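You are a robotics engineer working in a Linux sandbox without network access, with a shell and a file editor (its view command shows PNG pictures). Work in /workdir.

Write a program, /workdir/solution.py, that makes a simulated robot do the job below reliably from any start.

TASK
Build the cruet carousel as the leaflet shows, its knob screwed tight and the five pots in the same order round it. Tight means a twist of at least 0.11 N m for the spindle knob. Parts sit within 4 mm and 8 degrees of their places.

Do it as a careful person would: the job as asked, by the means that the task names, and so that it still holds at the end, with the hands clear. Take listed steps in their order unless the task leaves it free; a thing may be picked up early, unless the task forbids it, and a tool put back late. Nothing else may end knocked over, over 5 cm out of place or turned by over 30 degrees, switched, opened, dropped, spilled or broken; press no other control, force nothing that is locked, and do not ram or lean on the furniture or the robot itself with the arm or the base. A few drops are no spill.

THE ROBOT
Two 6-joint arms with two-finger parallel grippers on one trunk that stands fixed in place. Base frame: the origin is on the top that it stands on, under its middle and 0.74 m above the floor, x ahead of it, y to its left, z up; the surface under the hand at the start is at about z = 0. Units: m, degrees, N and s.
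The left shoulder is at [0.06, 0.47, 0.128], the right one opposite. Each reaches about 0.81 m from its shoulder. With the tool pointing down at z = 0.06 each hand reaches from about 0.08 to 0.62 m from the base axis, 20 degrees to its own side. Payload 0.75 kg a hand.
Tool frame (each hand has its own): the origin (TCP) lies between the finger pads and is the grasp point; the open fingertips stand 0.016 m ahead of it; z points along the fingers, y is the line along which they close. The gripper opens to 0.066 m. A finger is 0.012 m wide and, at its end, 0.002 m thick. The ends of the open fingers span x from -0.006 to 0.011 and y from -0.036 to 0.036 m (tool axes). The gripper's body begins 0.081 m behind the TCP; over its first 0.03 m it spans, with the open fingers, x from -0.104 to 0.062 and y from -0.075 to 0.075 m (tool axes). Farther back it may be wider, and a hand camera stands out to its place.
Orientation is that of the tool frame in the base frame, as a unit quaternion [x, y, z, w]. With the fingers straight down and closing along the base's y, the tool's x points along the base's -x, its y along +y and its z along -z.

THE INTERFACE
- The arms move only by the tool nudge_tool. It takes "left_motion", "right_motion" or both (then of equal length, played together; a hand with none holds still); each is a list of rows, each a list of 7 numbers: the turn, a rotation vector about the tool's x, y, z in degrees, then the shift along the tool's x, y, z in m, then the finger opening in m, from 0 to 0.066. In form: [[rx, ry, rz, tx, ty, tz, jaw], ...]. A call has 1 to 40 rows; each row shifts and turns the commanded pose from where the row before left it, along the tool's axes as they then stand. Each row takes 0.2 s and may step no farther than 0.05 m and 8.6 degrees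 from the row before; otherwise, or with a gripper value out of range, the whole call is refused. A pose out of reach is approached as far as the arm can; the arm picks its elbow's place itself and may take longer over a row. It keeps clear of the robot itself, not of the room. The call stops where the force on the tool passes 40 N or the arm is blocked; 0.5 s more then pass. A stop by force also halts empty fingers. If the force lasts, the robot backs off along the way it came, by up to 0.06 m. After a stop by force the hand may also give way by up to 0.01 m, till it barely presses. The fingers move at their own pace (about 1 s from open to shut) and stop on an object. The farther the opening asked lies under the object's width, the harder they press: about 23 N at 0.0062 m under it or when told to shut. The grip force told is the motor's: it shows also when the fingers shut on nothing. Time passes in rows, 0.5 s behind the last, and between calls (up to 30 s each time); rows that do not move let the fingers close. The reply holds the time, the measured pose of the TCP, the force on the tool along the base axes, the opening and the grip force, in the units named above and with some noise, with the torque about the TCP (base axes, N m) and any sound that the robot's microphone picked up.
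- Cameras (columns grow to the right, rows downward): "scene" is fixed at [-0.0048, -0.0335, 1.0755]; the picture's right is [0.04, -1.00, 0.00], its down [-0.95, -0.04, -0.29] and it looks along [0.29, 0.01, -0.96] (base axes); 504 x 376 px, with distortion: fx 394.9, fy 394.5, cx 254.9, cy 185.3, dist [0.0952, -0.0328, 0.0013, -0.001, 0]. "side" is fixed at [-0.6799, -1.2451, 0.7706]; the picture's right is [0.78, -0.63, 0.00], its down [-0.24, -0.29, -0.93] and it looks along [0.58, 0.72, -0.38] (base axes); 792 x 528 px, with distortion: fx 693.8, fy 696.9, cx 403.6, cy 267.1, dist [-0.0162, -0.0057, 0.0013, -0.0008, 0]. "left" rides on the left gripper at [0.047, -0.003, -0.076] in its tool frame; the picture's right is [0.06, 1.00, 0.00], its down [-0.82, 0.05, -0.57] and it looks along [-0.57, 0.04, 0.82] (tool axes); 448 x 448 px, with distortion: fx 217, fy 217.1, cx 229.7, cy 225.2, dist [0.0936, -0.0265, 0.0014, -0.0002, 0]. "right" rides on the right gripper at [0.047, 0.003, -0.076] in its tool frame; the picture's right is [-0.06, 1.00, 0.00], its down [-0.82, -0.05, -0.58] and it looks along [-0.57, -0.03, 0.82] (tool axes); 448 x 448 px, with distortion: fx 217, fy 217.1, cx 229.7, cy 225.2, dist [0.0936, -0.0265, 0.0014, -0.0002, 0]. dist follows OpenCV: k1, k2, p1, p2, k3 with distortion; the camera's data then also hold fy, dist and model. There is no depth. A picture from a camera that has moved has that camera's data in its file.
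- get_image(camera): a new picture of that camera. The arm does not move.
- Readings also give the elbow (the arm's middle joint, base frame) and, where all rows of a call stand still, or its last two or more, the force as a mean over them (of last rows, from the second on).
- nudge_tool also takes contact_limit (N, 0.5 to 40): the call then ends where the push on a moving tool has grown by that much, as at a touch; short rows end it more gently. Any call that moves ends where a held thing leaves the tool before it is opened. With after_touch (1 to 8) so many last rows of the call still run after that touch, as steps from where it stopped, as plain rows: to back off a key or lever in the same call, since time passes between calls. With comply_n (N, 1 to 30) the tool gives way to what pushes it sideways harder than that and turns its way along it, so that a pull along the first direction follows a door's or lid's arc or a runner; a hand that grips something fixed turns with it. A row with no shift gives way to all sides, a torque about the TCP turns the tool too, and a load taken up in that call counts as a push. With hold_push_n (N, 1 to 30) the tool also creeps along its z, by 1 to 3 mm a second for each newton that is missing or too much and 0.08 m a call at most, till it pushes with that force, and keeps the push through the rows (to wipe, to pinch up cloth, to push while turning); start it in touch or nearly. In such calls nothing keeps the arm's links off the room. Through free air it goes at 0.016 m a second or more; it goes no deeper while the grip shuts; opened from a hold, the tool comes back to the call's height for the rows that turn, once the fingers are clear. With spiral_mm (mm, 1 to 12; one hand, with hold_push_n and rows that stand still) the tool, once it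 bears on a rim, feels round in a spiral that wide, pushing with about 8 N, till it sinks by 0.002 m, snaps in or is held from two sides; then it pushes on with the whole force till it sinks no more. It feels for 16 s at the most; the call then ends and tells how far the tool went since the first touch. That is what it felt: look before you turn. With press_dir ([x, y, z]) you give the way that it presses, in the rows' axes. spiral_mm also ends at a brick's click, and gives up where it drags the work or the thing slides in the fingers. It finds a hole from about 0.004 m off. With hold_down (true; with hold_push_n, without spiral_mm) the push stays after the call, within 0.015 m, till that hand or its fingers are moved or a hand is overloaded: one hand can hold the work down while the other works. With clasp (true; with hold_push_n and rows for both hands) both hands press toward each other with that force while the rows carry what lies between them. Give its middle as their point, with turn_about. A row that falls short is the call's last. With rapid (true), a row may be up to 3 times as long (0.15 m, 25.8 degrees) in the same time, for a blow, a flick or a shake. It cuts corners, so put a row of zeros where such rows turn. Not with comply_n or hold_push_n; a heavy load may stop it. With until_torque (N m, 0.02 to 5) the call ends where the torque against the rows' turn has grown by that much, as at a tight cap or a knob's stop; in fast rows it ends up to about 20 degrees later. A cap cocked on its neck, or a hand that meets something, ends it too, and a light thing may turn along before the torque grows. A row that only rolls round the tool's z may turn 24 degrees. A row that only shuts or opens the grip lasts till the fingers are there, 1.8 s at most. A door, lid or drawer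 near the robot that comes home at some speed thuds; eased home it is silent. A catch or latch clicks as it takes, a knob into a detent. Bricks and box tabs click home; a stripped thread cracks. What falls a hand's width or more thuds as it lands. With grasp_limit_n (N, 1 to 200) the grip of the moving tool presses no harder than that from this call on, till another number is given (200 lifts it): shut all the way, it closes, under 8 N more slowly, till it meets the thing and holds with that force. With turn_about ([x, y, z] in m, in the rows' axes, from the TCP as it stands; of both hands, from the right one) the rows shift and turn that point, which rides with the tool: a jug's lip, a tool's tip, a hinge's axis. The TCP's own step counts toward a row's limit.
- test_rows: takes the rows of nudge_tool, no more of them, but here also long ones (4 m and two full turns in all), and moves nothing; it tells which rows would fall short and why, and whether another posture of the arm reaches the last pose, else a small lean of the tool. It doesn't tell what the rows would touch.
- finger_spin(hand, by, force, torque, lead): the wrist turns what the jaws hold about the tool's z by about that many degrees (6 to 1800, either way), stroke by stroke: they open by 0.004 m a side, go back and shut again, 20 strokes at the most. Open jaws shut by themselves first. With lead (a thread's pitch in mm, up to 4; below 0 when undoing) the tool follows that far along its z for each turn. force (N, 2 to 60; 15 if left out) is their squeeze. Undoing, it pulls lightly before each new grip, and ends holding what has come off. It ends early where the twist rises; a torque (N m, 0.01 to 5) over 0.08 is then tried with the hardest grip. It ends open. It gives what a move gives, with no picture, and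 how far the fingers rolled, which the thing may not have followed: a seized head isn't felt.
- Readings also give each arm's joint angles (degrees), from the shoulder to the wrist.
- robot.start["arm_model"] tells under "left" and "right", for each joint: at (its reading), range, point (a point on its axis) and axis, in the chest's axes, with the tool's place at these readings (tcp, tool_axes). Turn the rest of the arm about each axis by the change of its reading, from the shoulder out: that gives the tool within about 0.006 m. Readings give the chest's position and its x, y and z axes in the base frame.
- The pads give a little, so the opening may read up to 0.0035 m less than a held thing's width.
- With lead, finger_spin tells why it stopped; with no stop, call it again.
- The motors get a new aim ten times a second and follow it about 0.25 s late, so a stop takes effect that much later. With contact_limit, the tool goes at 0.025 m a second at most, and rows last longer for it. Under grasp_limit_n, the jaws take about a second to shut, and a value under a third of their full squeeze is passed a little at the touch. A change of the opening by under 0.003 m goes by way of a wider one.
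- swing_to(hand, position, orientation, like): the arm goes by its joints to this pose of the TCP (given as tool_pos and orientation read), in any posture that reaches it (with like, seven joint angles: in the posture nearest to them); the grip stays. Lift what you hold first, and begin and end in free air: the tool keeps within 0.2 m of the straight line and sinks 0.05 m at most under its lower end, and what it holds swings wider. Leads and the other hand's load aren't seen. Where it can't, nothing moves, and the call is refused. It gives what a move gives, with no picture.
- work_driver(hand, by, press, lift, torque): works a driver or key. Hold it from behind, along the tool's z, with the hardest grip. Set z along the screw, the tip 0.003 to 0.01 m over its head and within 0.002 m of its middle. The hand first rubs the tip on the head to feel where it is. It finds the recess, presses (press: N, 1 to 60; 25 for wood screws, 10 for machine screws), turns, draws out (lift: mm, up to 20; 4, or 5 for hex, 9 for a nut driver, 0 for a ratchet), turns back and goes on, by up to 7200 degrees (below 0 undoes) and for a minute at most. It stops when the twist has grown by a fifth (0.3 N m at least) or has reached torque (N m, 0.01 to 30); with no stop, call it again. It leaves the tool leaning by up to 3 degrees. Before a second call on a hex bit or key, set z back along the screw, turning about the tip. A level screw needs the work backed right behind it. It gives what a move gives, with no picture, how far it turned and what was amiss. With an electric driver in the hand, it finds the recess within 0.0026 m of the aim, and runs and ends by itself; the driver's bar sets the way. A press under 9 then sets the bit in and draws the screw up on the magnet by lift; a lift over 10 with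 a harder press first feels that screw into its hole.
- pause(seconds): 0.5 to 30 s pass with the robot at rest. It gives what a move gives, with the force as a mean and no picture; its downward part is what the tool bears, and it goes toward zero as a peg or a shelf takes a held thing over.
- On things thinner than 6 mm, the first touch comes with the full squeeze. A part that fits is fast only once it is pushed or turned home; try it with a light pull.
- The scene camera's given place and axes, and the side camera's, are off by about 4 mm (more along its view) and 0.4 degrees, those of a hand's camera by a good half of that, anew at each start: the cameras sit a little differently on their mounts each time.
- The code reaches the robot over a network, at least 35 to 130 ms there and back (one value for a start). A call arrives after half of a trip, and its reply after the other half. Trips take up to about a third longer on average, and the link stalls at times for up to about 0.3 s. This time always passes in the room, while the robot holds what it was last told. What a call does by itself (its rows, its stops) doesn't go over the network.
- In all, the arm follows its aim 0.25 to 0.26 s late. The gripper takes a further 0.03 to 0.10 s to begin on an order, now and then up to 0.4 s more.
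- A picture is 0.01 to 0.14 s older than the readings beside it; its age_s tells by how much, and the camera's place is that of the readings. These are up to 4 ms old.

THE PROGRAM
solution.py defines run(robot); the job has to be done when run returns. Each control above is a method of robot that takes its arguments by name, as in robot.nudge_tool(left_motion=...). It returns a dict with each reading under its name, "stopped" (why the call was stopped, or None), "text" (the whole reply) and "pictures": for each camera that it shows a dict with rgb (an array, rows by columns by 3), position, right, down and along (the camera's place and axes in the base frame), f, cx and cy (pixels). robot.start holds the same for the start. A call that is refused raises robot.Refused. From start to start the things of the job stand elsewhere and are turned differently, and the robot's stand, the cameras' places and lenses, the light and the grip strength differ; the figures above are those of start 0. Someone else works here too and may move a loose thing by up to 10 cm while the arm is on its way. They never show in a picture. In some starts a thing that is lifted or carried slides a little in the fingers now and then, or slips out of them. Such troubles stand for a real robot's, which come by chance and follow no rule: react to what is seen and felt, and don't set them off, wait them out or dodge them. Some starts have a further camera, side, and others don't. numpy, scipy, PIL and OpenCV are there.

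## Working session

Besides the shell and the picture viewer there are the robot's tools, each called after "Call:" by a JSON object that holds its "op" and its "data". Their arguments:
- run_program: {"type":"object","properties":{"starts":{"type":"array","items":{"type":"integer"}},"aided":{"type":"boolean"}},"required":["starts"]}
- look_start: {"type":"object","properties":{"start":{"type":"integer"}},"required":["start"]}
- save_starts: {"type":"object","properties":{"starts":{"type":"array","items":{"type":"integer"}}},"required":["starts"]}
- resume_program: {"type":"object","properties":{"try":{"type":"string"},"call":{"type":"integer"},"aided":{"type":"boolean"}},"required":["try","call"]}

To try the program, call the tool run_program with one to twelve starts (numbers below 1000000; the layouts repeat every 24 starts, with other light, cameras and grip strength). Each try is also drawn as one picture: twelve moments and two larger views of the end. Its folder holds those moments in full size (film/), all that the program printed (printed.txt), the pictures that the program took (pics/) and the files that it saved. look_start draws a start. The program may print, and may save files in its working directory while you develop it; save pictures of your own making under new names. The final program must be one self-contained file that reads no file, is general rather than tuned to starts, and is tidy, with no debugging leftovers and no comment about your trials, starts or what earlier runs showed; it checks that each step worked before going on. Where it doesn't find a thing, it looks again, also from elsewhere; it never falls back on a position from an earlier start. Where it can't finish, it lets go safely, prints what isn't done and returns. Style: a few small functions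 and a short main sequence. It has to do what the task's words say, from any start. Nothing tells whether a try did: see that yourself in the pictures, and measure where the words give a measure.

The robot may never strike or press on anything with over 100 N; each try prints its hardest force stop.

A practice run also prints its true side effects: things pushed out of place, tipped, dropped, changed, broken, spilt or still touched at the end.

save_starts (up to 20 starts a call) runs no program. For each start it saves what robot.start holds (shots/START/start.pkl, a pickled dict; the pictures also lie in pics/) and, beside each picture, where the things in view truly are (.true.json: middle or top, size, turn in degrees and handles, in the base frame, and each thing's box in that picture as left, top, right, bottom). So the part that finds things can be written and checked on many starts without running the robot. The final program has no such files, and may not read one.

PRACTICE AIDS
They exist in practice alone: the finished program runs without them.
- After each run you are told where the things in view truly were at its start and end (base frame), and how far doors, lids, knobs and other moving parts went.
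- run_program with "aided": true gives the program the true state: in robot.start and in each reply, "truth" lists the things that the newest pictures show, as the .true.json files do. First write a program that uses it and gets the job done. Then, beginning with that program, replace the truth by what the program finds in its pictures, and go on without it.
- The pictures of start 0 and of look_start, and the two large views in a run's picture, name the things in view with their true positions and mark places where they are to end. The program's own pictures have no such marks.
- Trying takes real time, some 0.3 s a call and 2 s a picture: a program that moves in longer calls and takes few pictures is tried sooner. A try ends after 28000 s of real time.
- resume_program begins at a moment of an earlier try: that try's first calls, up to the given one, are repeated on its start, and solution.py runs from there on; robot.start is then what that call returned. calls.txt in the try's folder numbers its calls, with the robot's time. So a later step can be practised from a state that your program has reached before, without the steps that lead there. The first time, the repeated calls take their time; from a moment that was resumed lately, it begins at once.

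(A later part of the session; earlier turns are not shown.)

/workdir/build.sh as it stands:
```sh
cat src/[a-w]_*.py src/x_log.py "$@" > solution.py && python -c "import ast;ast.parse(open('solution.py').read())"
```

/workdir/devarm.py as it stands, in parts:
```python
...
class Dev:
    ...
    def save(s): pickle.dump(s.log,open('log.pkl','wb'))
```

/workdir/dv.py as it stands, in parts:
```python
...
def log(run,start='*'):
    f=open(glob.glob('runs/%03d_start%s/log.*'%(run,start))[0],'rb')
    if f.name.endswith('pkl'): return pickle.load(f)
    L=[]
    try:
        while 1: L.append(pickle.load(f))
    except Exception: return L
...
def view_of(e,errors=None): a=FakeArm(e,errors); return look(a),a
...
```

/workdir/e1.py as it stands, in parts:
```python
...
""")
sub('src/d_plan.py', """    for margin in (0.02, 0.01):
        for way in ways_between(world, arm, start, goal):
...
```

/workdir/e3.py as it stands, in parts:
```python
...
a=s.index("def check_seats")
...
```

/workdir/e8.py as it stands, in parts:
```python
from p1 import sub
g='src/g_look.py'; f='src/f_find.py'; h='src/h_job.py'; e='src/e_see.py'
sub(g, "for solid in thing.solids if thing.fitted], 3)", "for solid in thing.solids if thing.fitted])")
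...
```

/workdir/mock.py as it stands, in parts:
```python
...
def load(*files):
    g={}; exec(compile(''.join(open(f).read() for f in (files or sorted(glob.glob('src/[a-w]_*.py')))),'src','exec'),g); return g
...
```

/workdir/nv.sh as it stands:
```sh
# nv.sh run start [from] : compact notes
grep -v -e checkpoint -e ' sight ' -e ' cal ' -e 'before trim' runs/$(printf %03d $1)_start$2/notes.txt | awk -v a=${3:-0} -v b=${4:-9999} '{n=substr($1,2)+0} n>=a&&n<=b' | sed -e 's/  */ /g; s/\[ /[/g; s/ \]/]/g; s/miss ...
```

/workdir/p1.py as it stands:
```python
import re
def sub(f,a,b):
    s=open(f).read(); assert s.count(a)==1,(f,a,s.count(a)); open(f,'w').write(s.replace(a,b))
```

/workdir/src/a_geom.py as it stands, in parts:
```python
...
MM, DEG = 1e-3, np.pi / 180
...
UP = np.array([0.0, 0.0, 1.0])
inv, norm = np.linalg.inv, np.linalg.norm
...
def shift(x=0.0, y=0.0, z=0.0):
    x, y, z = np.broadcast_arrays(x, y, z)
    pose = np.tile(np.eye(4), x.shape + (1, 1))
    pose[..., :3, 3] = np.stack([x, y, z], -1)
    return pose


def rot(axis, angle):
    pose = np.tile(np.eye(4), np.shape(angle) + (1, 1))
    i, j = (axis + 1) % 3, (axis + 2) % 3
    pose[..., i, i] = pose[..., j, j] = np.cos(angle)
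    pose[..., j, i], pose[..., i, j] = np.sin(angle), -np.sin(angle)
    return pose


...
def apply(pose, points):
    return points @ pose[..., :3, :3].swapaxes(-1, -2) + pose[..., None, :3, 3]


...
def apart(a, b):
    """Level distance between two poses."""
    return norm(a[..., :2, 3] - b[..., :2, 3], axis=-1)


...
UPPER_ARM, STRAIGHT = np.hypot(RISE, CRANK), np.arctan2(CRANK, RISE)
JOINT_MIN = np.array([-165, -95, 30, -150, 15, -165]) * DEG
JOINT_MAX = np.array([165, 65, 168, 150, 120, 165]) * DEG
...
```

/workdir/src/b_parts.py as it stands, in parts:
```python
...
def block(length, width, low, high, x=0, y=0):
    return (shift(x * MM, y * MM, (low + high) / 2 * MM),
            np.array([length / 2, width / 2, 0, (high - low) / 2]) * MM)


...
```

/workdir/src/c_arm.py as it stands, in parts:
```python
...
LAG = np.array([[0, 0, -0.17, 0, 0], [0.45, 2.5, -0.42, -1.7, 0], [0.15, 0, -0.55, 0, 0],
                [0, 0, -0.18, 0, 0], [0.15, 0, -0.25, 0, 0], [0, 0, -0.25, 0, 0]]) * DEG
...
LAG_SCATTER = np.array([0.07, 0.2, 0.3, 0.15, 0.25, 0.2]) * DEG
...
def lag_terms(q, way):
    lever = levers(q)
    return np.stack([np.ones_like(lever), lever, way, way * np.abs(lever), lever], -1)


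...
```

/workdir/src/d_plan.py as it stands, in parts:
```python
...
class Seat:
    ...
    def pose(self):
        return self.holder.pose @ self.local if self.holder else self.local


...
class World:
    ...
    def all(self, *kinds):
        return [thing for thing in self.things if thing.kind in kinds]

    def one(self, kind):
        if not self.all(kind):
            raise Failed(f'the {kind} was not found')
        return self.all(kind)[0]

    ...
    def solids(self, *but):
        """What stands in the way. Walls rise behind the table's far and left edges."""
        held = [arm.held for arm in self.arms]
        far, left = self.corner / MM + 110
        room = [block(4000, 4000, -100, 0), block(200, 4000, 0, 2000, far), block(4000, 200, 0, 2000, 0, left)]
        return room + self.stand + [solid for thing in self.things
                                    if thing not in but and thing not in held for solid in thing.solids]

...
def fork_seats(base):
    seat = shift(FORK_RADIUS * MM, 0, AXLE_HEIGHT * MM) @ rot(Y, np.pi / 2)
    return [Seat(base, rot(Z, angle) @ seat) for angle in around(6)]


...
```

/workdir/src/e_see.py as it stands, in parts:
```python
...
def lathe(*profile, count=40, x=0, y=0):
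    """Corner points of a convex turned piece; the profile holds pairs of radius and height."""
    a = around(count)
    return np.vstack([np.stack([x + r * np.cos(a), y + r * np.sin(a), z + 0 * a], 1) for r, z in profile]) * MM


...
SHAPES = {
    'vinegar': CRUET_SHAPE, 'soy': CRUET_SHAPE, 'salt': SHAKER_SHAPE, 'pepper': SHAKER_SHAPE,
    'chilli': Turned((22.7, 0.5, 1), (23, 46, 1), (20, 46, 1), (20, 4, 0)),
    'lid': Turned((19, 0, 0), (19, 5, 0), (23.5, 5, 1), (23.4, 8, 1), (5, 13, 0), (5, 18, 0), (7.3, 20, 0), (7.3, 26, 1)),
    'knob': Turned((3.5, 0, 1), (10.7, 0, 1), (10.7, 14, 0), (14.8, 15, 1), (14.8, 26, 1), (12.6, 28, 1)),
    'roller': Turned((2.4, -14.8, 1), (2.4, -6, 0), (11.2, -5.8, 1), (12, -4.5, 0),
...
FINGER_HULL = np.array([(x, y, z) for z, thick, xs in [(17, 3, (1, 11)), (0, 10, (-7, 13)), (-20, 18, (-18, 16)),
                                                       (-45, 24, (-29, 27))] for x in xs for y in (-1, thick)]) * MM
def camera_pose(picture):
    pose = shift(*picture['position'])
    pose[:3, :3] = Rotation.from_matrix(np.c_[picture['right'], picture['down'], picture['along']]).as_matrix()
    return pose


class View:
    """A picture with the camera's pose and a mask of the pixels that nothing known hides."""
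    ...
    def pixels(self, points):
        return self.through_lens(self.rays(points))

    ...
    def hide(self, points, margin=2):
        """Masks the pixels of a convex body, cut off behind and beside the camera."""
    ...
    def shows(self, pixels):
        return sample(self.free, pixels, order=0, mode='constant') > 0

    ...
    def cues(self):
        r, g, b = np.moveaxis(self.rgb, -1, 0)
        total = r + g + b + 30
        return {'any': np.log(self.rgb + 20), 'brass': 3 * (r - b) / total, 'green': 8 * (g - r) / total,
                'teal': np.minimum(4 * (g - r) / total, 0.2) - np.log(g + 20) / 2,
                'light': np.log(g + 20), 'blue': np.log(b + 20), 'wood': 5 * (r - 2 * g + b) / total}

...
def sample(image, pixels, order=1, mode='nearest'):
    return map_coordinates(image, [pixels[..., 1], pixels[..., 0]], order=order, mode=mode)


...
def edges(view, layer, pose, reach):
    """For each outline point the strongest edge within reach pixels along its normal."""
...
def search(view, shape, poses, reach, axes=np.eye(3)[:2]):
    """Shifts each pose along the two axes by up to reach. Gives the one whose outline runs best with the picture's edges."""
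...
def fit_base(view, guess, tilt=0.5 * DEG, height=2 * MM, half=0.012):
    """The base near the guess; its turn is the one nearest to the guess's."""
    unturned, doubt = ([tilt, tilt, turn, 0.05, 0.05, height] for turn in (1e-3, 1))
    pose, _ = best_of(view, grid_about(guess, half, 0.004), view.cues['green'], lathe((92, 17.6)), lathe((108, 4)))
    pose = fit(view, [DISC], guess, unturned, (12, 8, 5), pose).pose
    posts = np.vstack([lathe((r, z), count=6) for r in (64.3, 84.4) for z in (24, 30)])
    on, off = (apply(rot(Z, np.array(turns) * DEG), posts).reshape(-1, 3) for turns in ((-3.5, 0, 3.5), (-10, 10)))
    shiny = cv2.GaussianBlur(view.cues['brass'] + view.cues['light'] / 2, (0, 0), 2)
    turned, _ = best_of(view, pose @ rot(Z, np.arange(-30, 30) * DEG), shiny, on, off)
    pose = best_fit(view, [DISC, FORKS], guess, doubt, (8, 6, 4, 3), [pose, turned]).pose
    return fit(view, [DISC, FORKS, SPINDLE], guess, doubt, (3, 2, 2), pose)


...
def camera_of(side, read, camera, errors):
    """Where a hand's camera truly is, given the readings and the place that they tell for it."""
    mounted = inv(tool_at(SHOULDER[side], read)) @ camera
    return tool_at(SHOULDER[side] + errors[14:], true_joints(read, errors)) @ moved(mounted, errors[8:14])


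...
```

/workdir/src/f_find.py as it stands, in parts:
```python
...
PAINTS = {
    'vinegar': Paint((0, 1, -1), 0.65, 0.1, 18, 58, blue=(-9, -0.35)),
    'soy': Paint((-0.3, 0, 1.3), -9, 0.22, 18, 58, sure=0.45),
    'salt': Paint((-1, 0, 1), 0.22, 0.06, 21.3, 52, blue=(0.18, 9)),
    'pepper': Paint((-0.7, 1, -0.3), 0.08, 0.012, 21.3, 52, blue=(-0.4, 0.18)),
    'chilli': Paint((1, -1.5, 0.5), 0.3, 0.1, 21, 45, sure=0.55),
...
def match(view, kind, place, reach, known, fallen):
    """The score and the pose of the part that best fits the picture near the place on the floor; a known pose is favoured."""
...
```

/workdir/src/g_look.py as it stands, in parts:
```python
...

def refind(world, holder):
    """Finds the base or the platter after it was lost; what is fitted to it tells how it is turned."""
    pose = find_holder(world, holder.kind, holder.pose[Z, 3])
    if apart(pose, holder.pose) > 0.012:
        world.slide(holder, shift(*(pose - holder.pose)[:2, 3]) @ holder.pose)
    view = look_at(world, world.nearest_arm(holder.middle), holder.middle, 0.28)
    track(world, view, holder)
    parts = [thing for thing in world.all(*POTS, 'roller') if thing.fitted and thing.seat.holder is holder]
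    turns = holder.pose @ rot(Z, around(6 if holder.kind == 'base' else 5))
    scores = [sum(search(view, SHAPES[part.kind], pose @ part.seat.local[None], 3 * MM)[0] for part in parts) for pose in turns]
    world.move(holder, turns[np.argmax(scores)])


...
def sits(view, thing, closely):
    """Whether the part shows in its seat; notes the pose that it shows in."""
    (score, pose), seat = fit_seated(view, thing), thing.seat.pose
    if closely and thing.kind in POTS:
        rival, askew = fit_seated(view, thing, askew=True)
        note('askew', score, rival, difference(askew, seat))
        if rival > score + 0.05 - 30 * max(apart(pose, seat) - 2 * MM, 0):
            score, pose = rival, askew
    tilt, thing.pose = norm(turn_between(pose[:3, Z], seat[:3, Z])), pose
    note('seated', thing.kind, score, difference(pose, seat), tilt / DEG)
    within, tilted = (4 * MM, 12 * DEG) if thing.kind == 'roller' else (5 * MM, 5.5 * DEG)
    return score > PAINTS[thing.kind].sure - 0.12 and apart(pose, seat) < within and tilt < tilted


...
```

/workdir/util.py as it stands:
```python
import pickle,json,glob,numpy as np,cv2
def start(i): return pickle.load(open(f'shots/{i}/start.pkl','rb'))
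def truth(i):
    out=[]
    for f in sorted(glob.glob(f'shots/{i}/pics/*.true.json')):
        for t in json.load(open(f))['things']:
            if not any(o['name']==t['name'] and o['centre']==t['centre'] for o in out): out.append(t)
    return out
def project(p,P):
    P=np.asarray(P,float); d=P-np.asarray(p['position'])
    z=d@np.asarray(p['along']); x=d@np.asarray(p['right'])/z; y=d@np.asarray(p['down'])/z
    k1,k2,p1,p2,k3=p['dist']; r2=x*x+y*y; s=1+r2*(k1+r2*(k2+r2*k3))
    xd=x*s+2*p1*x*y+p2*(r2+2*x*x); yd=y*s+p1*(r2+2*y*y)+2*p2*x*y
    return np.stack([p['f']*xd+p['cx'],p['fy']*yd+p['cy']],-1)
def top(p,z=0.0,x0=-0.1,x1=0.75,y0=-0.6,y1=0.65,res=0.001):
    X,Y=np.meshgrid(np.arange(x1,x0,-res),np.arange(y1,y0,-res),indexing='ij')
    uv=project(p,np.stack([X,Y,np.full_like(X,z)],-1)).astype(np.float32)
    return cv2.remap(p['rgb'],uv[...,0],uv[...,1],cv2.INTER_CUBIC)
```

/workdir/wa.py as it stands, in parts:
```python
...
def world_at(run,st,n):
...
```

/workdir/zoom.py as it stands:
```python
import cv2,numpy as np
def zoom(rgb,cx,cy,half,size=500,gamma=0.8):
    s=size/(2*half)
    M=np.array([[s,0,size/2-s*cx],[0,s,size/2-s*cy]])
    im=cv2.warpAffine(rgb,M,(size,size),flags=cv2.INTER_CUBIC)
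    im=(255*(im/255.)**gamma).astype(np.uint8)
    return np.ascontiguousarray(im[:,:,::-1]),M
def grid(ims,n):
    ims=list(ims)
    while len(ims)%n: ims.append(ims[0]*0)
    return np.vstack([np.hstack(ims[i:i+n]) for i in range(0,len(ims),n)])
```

```bash
cd /workdir && ls -t *.py | head -50 | tr '\n' ' '; wc -l mock.py; grep -l "next_move" t*.py | tr '\n' ' '; cat m9.py; python - <<'E'
import pickle,glob
print(sorted(round(pickle.load(open(f,'rb'))[s+'_joint angles'][1]) for f in glob.glob('shots/*/start.pkl') for s in ('left','right'))[:12])
E
```

```text
t77.py t76.py t75.py t74.py t72.py t73.py solution.py t71.py e8.py t70.py t69.py t68.py e7.py e6.py t67.py t66.py t65.py t64.py final.py m9.py t39.py t63.py t62.py m5.py m8.py e1.py t61.py wa.py t60.py t59.py t58.py t57.py t56.py m7.py t55.py t54.py t42.py t53.py t52.py t51.py t50.py t49.py t48.py t47.py undefined.py dv.py e3.py t46.py e2.py t45.py 24 mock.py
t4.py t47.py t61.py real_run, world_init = run, World.__init__
def spied_init(self, robot): world_init(self, robot); robot.world = self
World.__init__ = spied_init
def run(robot):
    try: real_run(Spy(robot))
    except Exception: traceback.print_exc()
[-25, -22, -22, -21, -21, -21, -19, -18, -18, -17, -16, -16]
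```

```bash
cd /workdir && cp -r src old/src_1350 && cat dv.py | head -40; cat t61.py | head -40; cat > t78.py <<'E'
from wa import *
import os
rows=[]
for d in sorted(glob.glob('runs/03[123]_start*')):
    run,st=int(d[5:8]),d.split('start')[1]
    if st in('184','178'): continue
    L=log(run,st)
    ns=[int(l.split()[0][1:]) for l in open(d+'/notes.txt') if ' seated roller' in l]
    for n in sorted(set(ns)):
        w=world_at(run,st,n+1); e=[e for e in L if e['n']==n][0]
        side=e['kw']['camera']; a=w.arms[side=='right']; p=e['r']['pictures'][side]
        view=View(p,camera_of(side,a.read,camera_pose(p),a.errors))
        for s in (1,-1): view.hide(apply(a.tool,(FINGER_HULL+(0,a.width/2,0))*(1,s,1)),2)
        base=w.one('base')
        for seat in fork_seats(base):
            lab=min([apart(t.pose,seat.pose) for t in w.all('roller')])<0.006
            c=seat.pose[:3,3]
            tow=view.pose[:3,3]-c; 
            band=apply(seat.pose,lathe((12,-2),(12,2),count=24)); band=band[((band-c)@(tow/norm(tow)+UP))>0.014]
            px=view.pixels(band)
            if not len(px) or not view.shows(px).all(): continue
            ring=view.pixels(c*(1,1,0)+lathe((24,17.6),count=12)); ring=ring[view.shows(ring)]
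            out=[]
            for k in range(3):
                cue=view.cues['any'][...,k]
                out+=[np.median(sample(cue,px))-np.median(sample(cue,ring))]
            pc=view.pixels((c+8*MM*UP)[None])
            out+=[sample(view.cues['blue'],pc)[0]-np.median(sample(view.cues['blue'],ring))]
            rows.append((run,int(st),n,lab,*out))
R=np.array(rows,float); np.save('v/white.npy',R)
for lab in (1,0):
    X_=R[R[:,3]==lab]; print(lab,len(X_))
    for k in range(4,8): print(np.percentile(X_[:,k],[0,0.5,2,10,50,90,98,99.5,100]))
E
time python t78.py
```

```text
import mock,pickle,numpy as np,cv2,glob,sys,time
from zoom import zoom,grid
S=mock.load(); globals().update(S)
np.set_printoptions(precision=2,suppress=True,linewidth=220)
def log(run,start='*'):
    f=open(glob.glob('runs/%03d_start%s/log.*'%(run,start))[0],'rb')
    if f.name.endswith('pkl'): return pickle.load(f)
    L=[]
    try:
        while 1: L.append(pickle.load(f))
    except Exception: return L
class FakeArm:
    def __init__(s,e,errors=None):
        s.side=e['kw']['camera']; a=e['arms'][s.side]; s.read=a['read']; s.errors=a['errors'] if errors is None else errors; s.width=a['width']; s.in_hand=a['in_hand']; s.kind=s.held=a['held']
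        s.errors=np.r_[s.errors,0,0,0][:17]; s.shoulder=SHOULDER[s.side]+s.errors[14:]
        s.robot=s; s.e=e; s.q=true_joints(s.read,s.errors); s.tool=tool_at(s.shoulder,s.q)
    def get_image(s,camera): return s.e['r']
def view_of(e,errors=None): a=FakeArm(e,errors); return look(a),a
def tr(e,kind=None):
    t=e['r'].get('truth') or []; t=t['things'] if isinstance(t,dict) else t
    return [(mock.NAMES[x['name']],mock.true_pose(S,x)) for x in t if x['name'] in mock.NAMES and kind in (None,mock.NAMES[x['name']])]
def draw(view,items,c=(224,150),half=224,size=500,mask=True):
    rgb=view.picture['rgb'].copy()
    im,M=zoom(rgb,c[0],c[1],half,size)
    if mask:
        for k in cv2.findContours(1-view.free,cv2.RETR_LIST,cv2.CHAIN_APPROX_NONE)[0]: cv2.polylines(im,[np.round(k[:,0]@M[:,:2].T+M[:,2]).astype(np.int32)],True,(120,120,0),1)
    for layers,pose,col in items:
        for l in layers:
            for u in outline(view,l,pose)[1]@M[:,:2].T+M[:,2]:
                if 0<=u[0]<size-1 and 0<=u[1]<size-1: im[int(u[1]+.5),int(u[0]+.5)]=col
    return im
from wa import *
w=world_at(27,89,160); k=w.one('knob'); lid=w.one('lid'); pl=w.one('platter')
rng=np.random.default_rng(1)
def show(c): return '%s %.1f w%.0f lean %.0f%s'%(c.arm.side,c.cost,c.grip.width/MM,np.arccos(-c.pick[Z,Z])/DEG,' relay %.1f'%c.seat.pose[Z,Z] if c.seat.holder is None else '')
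for thing,seats,tilts in((k,[Seat(pl,shift(z=(STUD_HEIGHT-PLATTER_HEIGHT)*MM))],(90,74)),(w.one("pepper"),[Seat(pl,shift(0.075,0,0.006))],(90,))):
  home=thing.pose
  for tilt in tilts:
    for xy in((0.545,-0.055),(0.16,0.0),(0.48,0.08),(0.17,-0.12),(0.35,-0.25)):
        h=rng.uniform(0,6.28); p=np.r_[xy,0.]; p[2]=floor_at(w,p)
        thing.pose=shift(*p)@tilted(thing.kind,tilt,h); t0=time.time()
        try: r=show(next_move(w,thing,seats))
        except Failed as e: r=e
        print(thing.kind,tilt,xy,round(h/DEG),r,'%.0fs'%(time.time()-t0),flush=True)
  thing.pose=home
1 642
[0.45 0.48 0.56 0.7  1.   1.23 1.28 1.29 1.31]
[0.36 0.4  0.47 0.59 0.84 0.99 1.02 1.03 1.05]
[0.32 0.37 0.43 0.58 0.87 1.06 1.08 1.1  1.13]
[0.   0.42 0.5  0.65 0.93 1.1  1.13 1.14 1.15]
0 168
[-0.35 -0.32 -0.28 -0.22 -0.12  0.    0.29  0.39  0.56]
[-0.47 -0.46 -0.43 -0.3  -0.16 -0.06  0.03  0.13  0.13]
[-0.87 -0.78 -0.72 -0.55 -0.18 -0.07  0.    0.11  0.13]
[-1.32 -1.24 -1.17 -0.99 -0.31 -0.06  0.14  0.17  0.18]
real	0m13.633s
user	0m11.026s
sys	0m2.333s
```

```bash
cd /workdir && cat > e9.py <<'E'
from p1 import sub
sub('src/a_geom.py',"JOINT_MIN = np.array([-165, -95, 30, -150, 15, -165]) * DEG","JOINT_MIN = np.array([-165, -45, 30, -150, 15, -165]) * DEG       # the elbow is not to swing far behind the shoulder")
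sub('src/d_plan.py','''"""What stands in the way. Walls rise behind the table's far and left edges."""''','''"""What stands in the way. Walls rise behind the table's far and left edges, a post behind its near left corner."""''')
sub('src/d_plan.py',"""block(4000, 200, 0, 2000, 0, left)]
""","""block(4000, 200, 0, 2000, 0, left),
                block(300, 200, 0, 2000, far - 1110, left - 60)]
""")
sub('src/e_see.py',"(8, 6, 4, 3), [pose, turned]).pose","(8, 6, 4, 3), [pose, turned, guess]).pose")
sub('src/g_look.py','''def refind(world, holder):''','''def shows_wheel(view, seat):
    """Whether something white lies at a roller's seat; by its outline alone an empty fork looks much the same."""
    place, toward = seat[:3, 3], (view.pose - seat)[:3, 3]
    tread = apply(seat, lathe((12, -2), (12, 2), count=24))
    tread = tread[(tread - place) @ (toward / norm(toward) + UP) > 0.014]
    floor = place * (1, 1, 0) + lathe((24, 17.6), count=12)
    white, dark = (np.median(sample(view.cues['blue'], view.pixels(points))) for points in (tread, floor))
    return white - dark > 0.22


def presence(view, kind, seat):
    return shows_wheel(view, seat) if kind == 'roller' else search(view, SHAPES[kind], seat[None], 3 * MM)[0]


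def refind(world, holder):''')
sub('src/g_look.py',"""sum(search(view, SHAPES[part.kind], pose @ part.seat.local[None], 3 * MM)[0] for part in parts)""","""sum(presence(view, part.kind, pose @ part.seat.local) for part in parts)""")
sub('src/g_look.py',"""    return score > PAINTS[thing.kind].sure - 0.12 and apart(pose, seat) < within and tilt < tilted""","""    return (score > PAINTS[thing.kind].sure - 0.12 and apart(pose, seat) < within and tilt < tilted
            and (thing.kind != 'roller' or shows_wheel(view, seat)))""")
E
python e9.py; sh nv.sh 33 178 155 420 | grep -v -e refit -e 'pick change' | cut -c1-120 | head -150
```

```text
#156 choice pepper left -0.1499 0.046 0.2261 False
#158 choice roller left 11.39 0.011 48.33 False
#161 TROUBLE the roller is not where it was
#164 choice roller left 17.12 0.011 51.4 False
#169 pick error [0.28 -0.49 0.01][2.63 -0.11 0.22]
#170 width 0.0109
#172 held roller 0.3828 [0.63 0. 1.4][-0.23 0.93 7.6]
#176 hover error [0.26 -0.51 0.35][0.14 0.18 -2.52]
#177 put error [0.09 -0.47 0.37][1.79 -0.77 -3.16]
#182 choice roller right 3.441 0.024 0.07214 True
#186 pick error [-0.07 -0.07 -0.13][-0.08 -0.99 -1.46]
#187 width 0.0228
#189 held roller 0.4898 [-0.01 -1.65 -0.94][-1.48 0.27 1.49]
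#193 hover error [-0.22 0.23 -0.02][-0.28 0.43 -1.81]
#194 put error [-0.13 0.07 -0.07][0.04 -0.08 -0.8]
#198 seated roller 0.5475 [-4.13 -0.11 1.12][-0.85 0.3 -0.15] 4.279
#201 choice roller left 3.141 0.024 0.05691 True
#206 pick error [-0.04 -0.25 0.26][0.86 1.68 -0.05]
#207 width 0.0225
#209 held roller 0.6078 [-0.01 1.13 -0.57][0.22 -0.45 0.93]
#212 hover error [-0.23 -0.61 0.47][0.08 0.7 2.29]
#213 put error [-0.11 -0.34 0.14][0.83 -0.7 -0.24]
#217 seated roller 0.547 [2.28 -3.71 1.28][0.59 0.46 -0.03] 4.538
#219 choice roller left 5.468 0.011 0.004603 False
#224 pick error [0.02 -0.08 0.07][-0.58 1.3 -0.62]
#225 width 0.0109
#227 held roller 0.2885 [-0.74 -0.01 1.31][0.06 0.54 5.27]
#229 hover error [0.41 -0.64 0.12][0.5 -0.55 -5.71]
#230 put error [0.31 -0.46 0.47][2.85 -1.76 -3.94]
#235 choice roller right 3.089 0.024 0.5569 True
#239 pick error [-0.36 -0.06 0.44][-0.53 -1.36 -0.85]
#240 width 0.0227
#242 held roller 0.4622 [-0.02 2.67 0.01][-3.63 -0.08 5.07]
#244 hover error [0.11 -0.04 0.24][-0.08 -0.7 0.29]
#245 put error [0.03 0.29 0.16][-1.83 1.17 -2.17]
#249 seated roller 0.5802 [2.33 4.27 1.38][-0.43 -0.03 -0.22] 5.056
#252 choice roller left 3.208 0.024 0.03927 True
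#257 pick error [-0.64 -0.19 0.23][-0.37 1.2 -0.81]
#258 width 0.0224
#260 held roller 0.5532 [-0.01 1.2 -0.29][0.43 -0.26 0.84]
#262 hover error [0.11 -0.21 0.68][0.55 -0.62 0.53]
#263 put error [0.05 -0.15 0.64][0.31 -0.97 0.59]
#267 seated roller 0.5251 [4.14 0.1 1.14][-0.16 -0.34 -0.02] 4.294
#272 choice roller right 4.156 0.024 23.99 True
#276 pick error [0.31 0.4 0.08][-1.33 1.23 0.44]
#277 width 0.0198
#279 TROUBLE the grip on the roller did not take
#283 choice roller right 3.822 0.024 24.08 True
#285 TROUBLE the roller is not where it was
#289 sweep right [0.26 -0.06 0.02] 604 
#291 sweep right [0.38 -0.36 0.01] 548 
#293 sweep right [0.1 -0.22 0.] 501 
#295 TROUBLE the roller is not where it was
#299 sweep right [0.2 -0.07 0.] 590 
#301 sweep right [0.34 -0.36 0.01] 527 
#303 sweep right [0.09 -0.24 0.] 483 
#306 sweep left [0.24 0.26 0.] 419 
#308 sweep left [0.53 0.34 0.] 362 
#310 sweep left [0.36 0.43 0.] 331 
#312 sweep left [0.09 0.2 0.] 297 
#314 sweep left [0.37 0.05 0.02] 264 
#314 TROUBLE no grip on the roller is free
#317 TROUBLE the roller is not where it was
#321 sweep right [0.27 -0.05 0.02] 595 
#323 sweep right [0.11 -0.21 0.] 534 
#325 sweep right [0.41 -0.38 0.01] 482 
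#327 sweep right [0.27 -0.35 0.01] 446 
#330 sweep left [0.32 0.2 0.] 388 
#332 sweep left [0.52 0.43 0.] 342 
#334 sweep left [0.32 0.41 0.] 296 
#336 sweep left [0.09 0.21 0.] 247 
#339 TROUBLE the roller is not where it was
#342 choice roller right 6.002 0.024 13.97 True
#345 choice roller right 5.797 0.024 13.98 True
#349 pick error [0.31 -0.03 0.45][-1.09 0.84 -0.11]
#350 width 0.0193
#352 TROUBLE the grip on the roller did not take
#357 choice roller right 10.25 0.024 24.02 True
#363 choice roller right 4.719 0.024 24.02 True
#368 choice roller right 4.239 0.024 24.08 True
#372 pick error [-0.12 0.08 0.24][-2.41 0.04 -1.18]
#373 width 0.0193
#375 TROUBLE the grip on the roller did not take
#380 choice roller left 4.73 0.024 24.2 True
#387 pick error [0.45 -0.87 -0.8][-5.06 -2.47 2.56]
#388 width 0.0205
#390 held roller 0.38 [0.22 -7.85 -0.59][-0.72 -0.31 -4.48]
#394 hover error [0.19 -0.84 -0.69][-6.04 -2.08 1.21]
#395 put error [0.13 -1.4 -0.55][-4.75 -1.93 10.34]
#396 put again [0.11 -1.78 -0.42][-2.44 -0.66 7.74]
#398 held roller 0.2957 [0.08 -0.23 -0.14][2.07 -0.63 -0.02]
#402 hover error [0.34 -1.35 -0.59][-4.62 -0.83 -0.56]
#403 put error [0.12 -1.71 -0.28][-3.1 -0.85 9.35]
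#404 put again [-0.14 -1.93 0.19][-1.72 -0.71 9.16]
#406 held roller 0.2514 [-0.58 -6.94 0.96][1.72 0.32 -4.9]
#410 hover error [0.75 -0.73 -0.32][-3.98 -0.16 -4.77]
#411 put error [-0.07 -1.62 -0.08][-2.69 -1.17 14.35]
#412 put again [-0.14 -1.86 0.29][1.49 1.34 8.66]
#412 TROUBLE the roller does not go down into its place
#416 held roller 0.365 [-0.39 -32.74 0.32][3.3 -0.05 -4.73]
#416 TROUBLE the roller does not go to its place as it is held
#417 TROUBLE the roller does not go to its place as it is held
#418 TROUBLE the roller does not go to its place as it is held
#419 TROUBLE the roller does not go to its place as it is held
#420 TROUBLE the roller does not go to its place as it is held
```

```bash
cd /workdir && sed -n 1,30p src/f_find.py | grep -n FORK_POSTS; sh build.sh m9.py; cat t72.py; SZ=480 python t72.py 40 33:178:272,274,283,285,342,345,368,370
```

```text
26:FORK_POSTS = [block(21.5, 14.6, z - 2.7, z + 2.7, 3.25) for z in (-10, 10)]      # in the frame of their roller
from wa import *
import wa
import os; SZ=int(os.environ.get("SZ",740)); ims=[]; half=int(sys.argv[1])
for spec in sys.argv[2:]:
  run,st,ns=spec.split(':'); L=log(int(run),st); wa.log=lambda *a:L
  for n in map(int,ns.split(',')):
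    w=world_at(int(run),st,n+1); e=[e for e in L if e['n']==n][0]; view,a=view_of(e)
    arm=[x for x in w.arms if x.side==a.side][0]; it=[([DISC,FORKS,SPINDLE],w.one('base').pose,(255,255,0))]
    if arm.held: it.append(([SHAPES[arm.held.kind]],a.tool@arm.in_hand,(255,0,255)))
    it+=[([SHAPES['roller']],t.pose,(0,0,255)) for t in w.all('roller') if t is not arm.held]
    ims.append(draw(view,it,(224,150),half,SZ,mask=False))
cv2.imwrite('v/c.png',grid(ims,min(1500//SZ,len(ims))))
```

View /workdir/v/c.png

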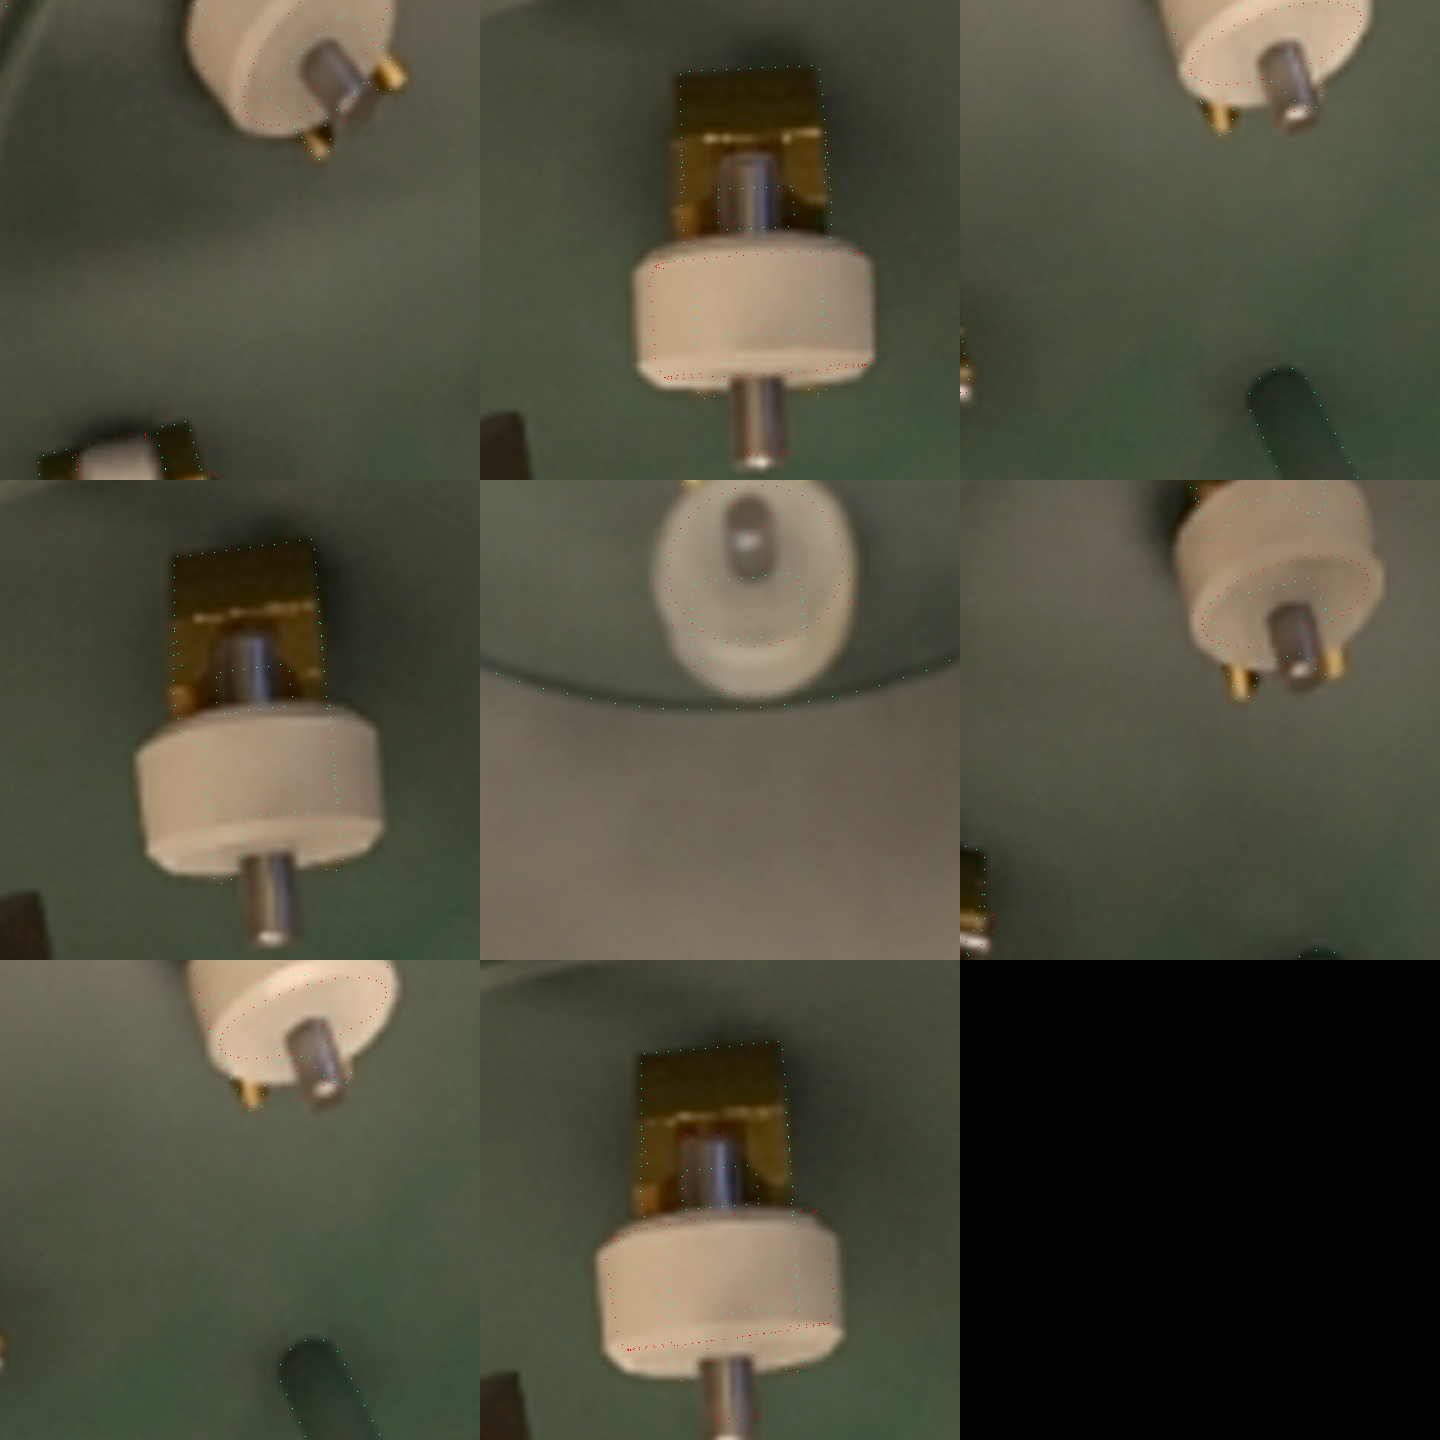

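```bash
cd /workdir && cat > t79.py <<'E'
from wa import *
import wa
L=log(33,'178'); wa.log=lambda *a:L
sh=SHAPES['roller']
for ns in ((272,274),(283,285),(342,345,347),(368,370)):
    vs=[]
    for n in ns:
        w=world_at(33,'178',n+1); e=[e for e in L if e['n']==n][0]; view,a=view_of(e)
        seat=[s for s in fork_seats(w.one('base')) if not any(t.fitted and apart(t.pose,s.pose)<0.01 for t in w.all('roller'))][0].pose
        vs.append((view,seat))
    best=[]
    for tilt in np.arange(-70,71,5):
      for dz in np.arange(4,22,1.5):
        for dr in np.arange(-9,9.1,1.5):
            loc=shift(-dz*MM,0,dr*MM)@rot(Y,tilt*DEG)
            sc=[search(v,sh,(s@loc)[None],0.0012)[0] for v,s in vs]
            best.append((np.mean(sc),tilt,dz,dr,np.round(sc,2)))
    best.sort(key=lambda b:-b[0]); print(ns,best[:3],flush=True)
E
time python t79.py | sed 's/np.float64//g; s/np.int64//g'
```

```text
(272, 274) [((0.6270255642594842), (50), (13.0), (3.0), array([0.62, 0.64])), ((0.6182520905832781), (45), (11.5), (3.0), array([0.68, 0.55])), ((0.6080061197579916), (50), (11.5), (3.0), array([0.63, 0.59]))]
(283, 285) [((0.6020022514954317), (50), (14.5), (4.5), array([0.62, 0.58])), ((0.5958302916809131), (50), (11.5), (3.0), array([0.64, 0.55])), ((0.5841690662958099), (55), (13.0), (4.5), array([0.59, 0.58]))]
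(342, 345, 347) [((0.6104894963878166), (50), (11.5), (3.0), array([0.62, 0.63, 0.59])), ((0.6013689397169667), (50), (14.5), (4.5), array([0.56, 0.64, 0.6 ])), ((0.5783104307076178), (50), (16.0), (4.5), array([0.52, 0.67, 0.54]))]
(368, 370) [((0.6024518933808959), (55), (13.0), (3.0), array([0.58, 0.62])), ((0.5974268477891187), (50), (11.5), (3.0), array([0.62, 0.57])), ((0.5965864283312134), (50), (14.5), (4.5), array([0.6 , 0.59]))]
real	0m33.021s
user	0m32.572s
sys	0m0.130s
```

```bash
cd /workdir && cat > t80.py <<'E'
from wa import *
M=[]
for d in sorted(glob.glob('runs/03[123]_start*')):
    run,st=int(d[5:8]),d.split('start')[1]
    if st=='178': continue
    L=log(run,st)
    for e,nx in zip(L,L[1:]):
        if e['name']!='nudge_tool' or 'arms' not in nx or nx['name']!='get_image': continue
        side='left' if 'left_motion' in e['kw'] else 'right'; s=nx['arms'][side]
        if not s['known']: continue
        m=s['read']-s['aim']-np.sum(LAG*lag_terms(s['read'],s['way']),1)
        M.append(np.r_[np.abs(m)/DEG,run,int(st),e['n']])
M=np.array(M); print(len(M)); print(np.percentile(M[:,:6],[50,90,99,99.9,100],axis=0)); print(LAG_SCATTER/DEG*10)
print(M[np.any(M[:,:6]>LAG_SCATTER/DEG*10,1)])
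E
python t80.py
```

```text
3554
[[0.11 0.18 0.27 0.14 0.21 0.19]
 [0.31 0.51 0.79 0.32 0.54 0.54]
 [0.66 1.   2.02 0.6  1.19 1.01]
 [1.16 1.74 3.57 1.1  2.2  1.4 ]
 [9.09 3.36 7.05 3.74 6.3  7.66]]
[0.7 2.  3.  1.5 2.5 2. ]
[[  0.98   0.71   0.31   0.07   0.63   1.07  31.   145.    61.  ]
 [  0.74   0.06   0.22   0.29   0.19   0.66  31.   145.   358.  ]
 [  1.2    0.23   0.05   0.38   0.52   1.24  31.   145.   378.  ]
 [  0.95   0.37   1.46   0.49   1.03   0.17  31.   153.   343.  ]
 [  0.33   2.43   3.72   0.23   1.65   0.16  31.   155.   218.  ]
 [  0.79   0.12   0.02   0.43   0.15   0.88  31.   155.   436.  ]
 [  0.98   0.03   0.19   0.21   0.19   0.71  31.   158.    26.  ]
 [  1.13   0.02   0.35   0.03   0.23   1.11  31.   158.   428.  ]
 [  0.76   0.15   0.18   0.3    0.09   0.18  31.   166.    43.  ]
 [  0.15   3.36   7.05   0.39   6.3    0.03  31.   166.   391.  ]
 [  0.88   0.49   0.72   0.6    0.33   0.73  31.   167.    28.  ]
 [  0.92   0.01   0.72   0.99   0.27   1.22  31.   167.   350.  ]
 [  5.65   0.51   0.06   1.42   1.41   4.52  32.   170.    56.  ]
 [  9.09   0.41   0.05   3.74   2.38   7.66  32.   170.    58.  ]
 [  2.27   0.44   0.06   1.37   0.2    1.7   32.   170.    60.  ]
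 [  0.7    0.21   0.73   0.12   0.19   0.49  32.   173.    18.  ]
 [  0.94   0.41   0.4    0.47   1.16   0.14  32.   173.    76.  ]
 [  0.78   0.51   0.75   0.21   0.53   1.01  32.   174.    27.  ]
 [  0.78   0.09   0.36   0.43   0.24   0.74  32.   174.    31.  ]
 [  0.86   0.71   0.77   0.47   0.14   0.94  32.   174.   267.  ]
 [  0.28   1.81   4.62   0.11   2.55   0.61  32.   174.   275.  ]
 [  0.57   1.38   3.44   0.19   2.05   0.2   32.   174.   283.  ]
 [  0.72   0.13   1.23   0.02   0.63   0.25  32.   174.   302.  ]
 [  0.75   0.11   0.36   0.06   0.04   0.72  32.   175.   128.  ]
 [  0.75   0.65   0.43   0.44   0.19   0.7   32.   190.     6.  ]
 [  0.95   0.13   0.28   0.22   0.23   0.63  32.   190.    69.  ]
 [  0.22   1.43   3.45   0.06   1.92   1.29  32.   190.   329.  ]
 [  0.19   2.2    5.13   0.09   2.68   1.    32.   190.   355.  ]
 [  0.22   0.85   3.31   0.16   1.78   0.03  32.   190.   408.  ]
 [  0.02   0.5    3.15   0.43   1.85   0.27  32.   190.   428.  ]
 [  0.13   1.16   3.17   0.09   1.55   0.18  32.   190.   481.  ]
 [  0.74   0.2    0.29   0.29   0.24   0.3   33.   179.     4.  ]
 [  0.75   0.24   0.15   0.05   0.13   0.6   33.   179.   179.  ]
 [  0.8    0.08   0.56   0.16   0.33   0.3   33.   180.    35.  ]
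 [  0.89   0.44   0.67   0.2    0.31   0.5   33.   182.     5.  ]
 [  0.93   0.93   1.1    0.57   0.1    0.65  33.   182.    27.  ]
 [  0.84   0.1    0.43   0.03   0.29   0.85  33.   182.   312.  ]]
```

```bash
cd /workdir && python - <<'E'
from wa import *
import re,collections
L=log(33,'178')
for e in L:
    if e['n'] in (55,57): t=e['r']['text']; print(e['n'],e['r']['stopped'],'|',t[t.find('left joints allow'):].replace('\n',' | '),'\n')
C=collections.Counter()
for d in sorted(glob.glob('runs/03[123]_start*')):
    for e in log(int(d[5:8]),d.split('start')[1]):
        for l in e['r']['text'].split('\n'):
            if re.match(r'(t|left_\w+|right_\w+|left_joint angles|right_joint angles|chest \w+):',l): continue
            C[re.sub(r'-?[\d.]+','#',l)[:150]]+=1
for k,v in C.most_common(): print(v,k)
E
```

```text
55 None | left joints allow a turn about the tool's z of: [150.0, -200.0] | the left upper arm leant on something, up to 36 N | chest position: [-0.0001, -0.0, 0.128] | chest axes: [[1.0, 0.0, 0.0001], [0.0, 1.0, -0.0001], [-0.0001, 0.0001, 1.0]] | hardest press of base, trunk or arm so far: 36 N | stops so far: 1 

57 None | left joints allow a turn about the tool's z of: [210.0, -140.0] | the left upper arm leant on something, up to 41 N | chest position: [-0.0001, -0.0, 0.128] | chest axes: [[1.0, 0.0, 0.0], [0.0, 1.0, 0.0], [0.0, 0.0, 1.0]] | hardest press of base, trunk or arm so far: 41 N | stops so far: 1 

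6621 left joints allow a turn about the tool's z of: [#, #]
3758 taken
3534 right joints allow a turn about the tool's z of: [#, #]
1689 left_mean force: [#, #, #]
1689 right_mean force: [#, #, #]
539 stops so far: #
537 hardest press of base, trunk or arm so far: # N
41 the right tool went since the first touch: [#, #, #]
29 stopped in row # (right hand): it sank and bears again, or is held from two sides; the commanded pose is now the measured one
21 stopped in row # (left hand): the torque grew by the amount asked; the commanded pose is now the measured one
12 stopped in row # (right hand): the torque grew by the amount asked; the commanded pose is now the measured one
7 the left upper arm leant on something, up to # N
3 left hand out of reach, approached as far as the arm can: row # (row #: the arm would meet the robot's body; short by # m and # degrees)
2 right hand out of reach, approached as far as the arm can: row # (row #: the arm would meet the robot's body; short by # m and # degrees)
1 right hand out of reach, approached as far as the arm can: row # (row #: the arm can't take that pose from this posture; short by # m and # degrees)
1 stopped in row # (left hand): the arm was blocked (upper arm on something outside); the commanded pose is now the measured one
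1 stopped in row # (left hand): the arm was blocked; the commanded pose is now the measured one
1 stopped in row # (left hand): the held thing left the tool; the commanded pose is now the measured one
```

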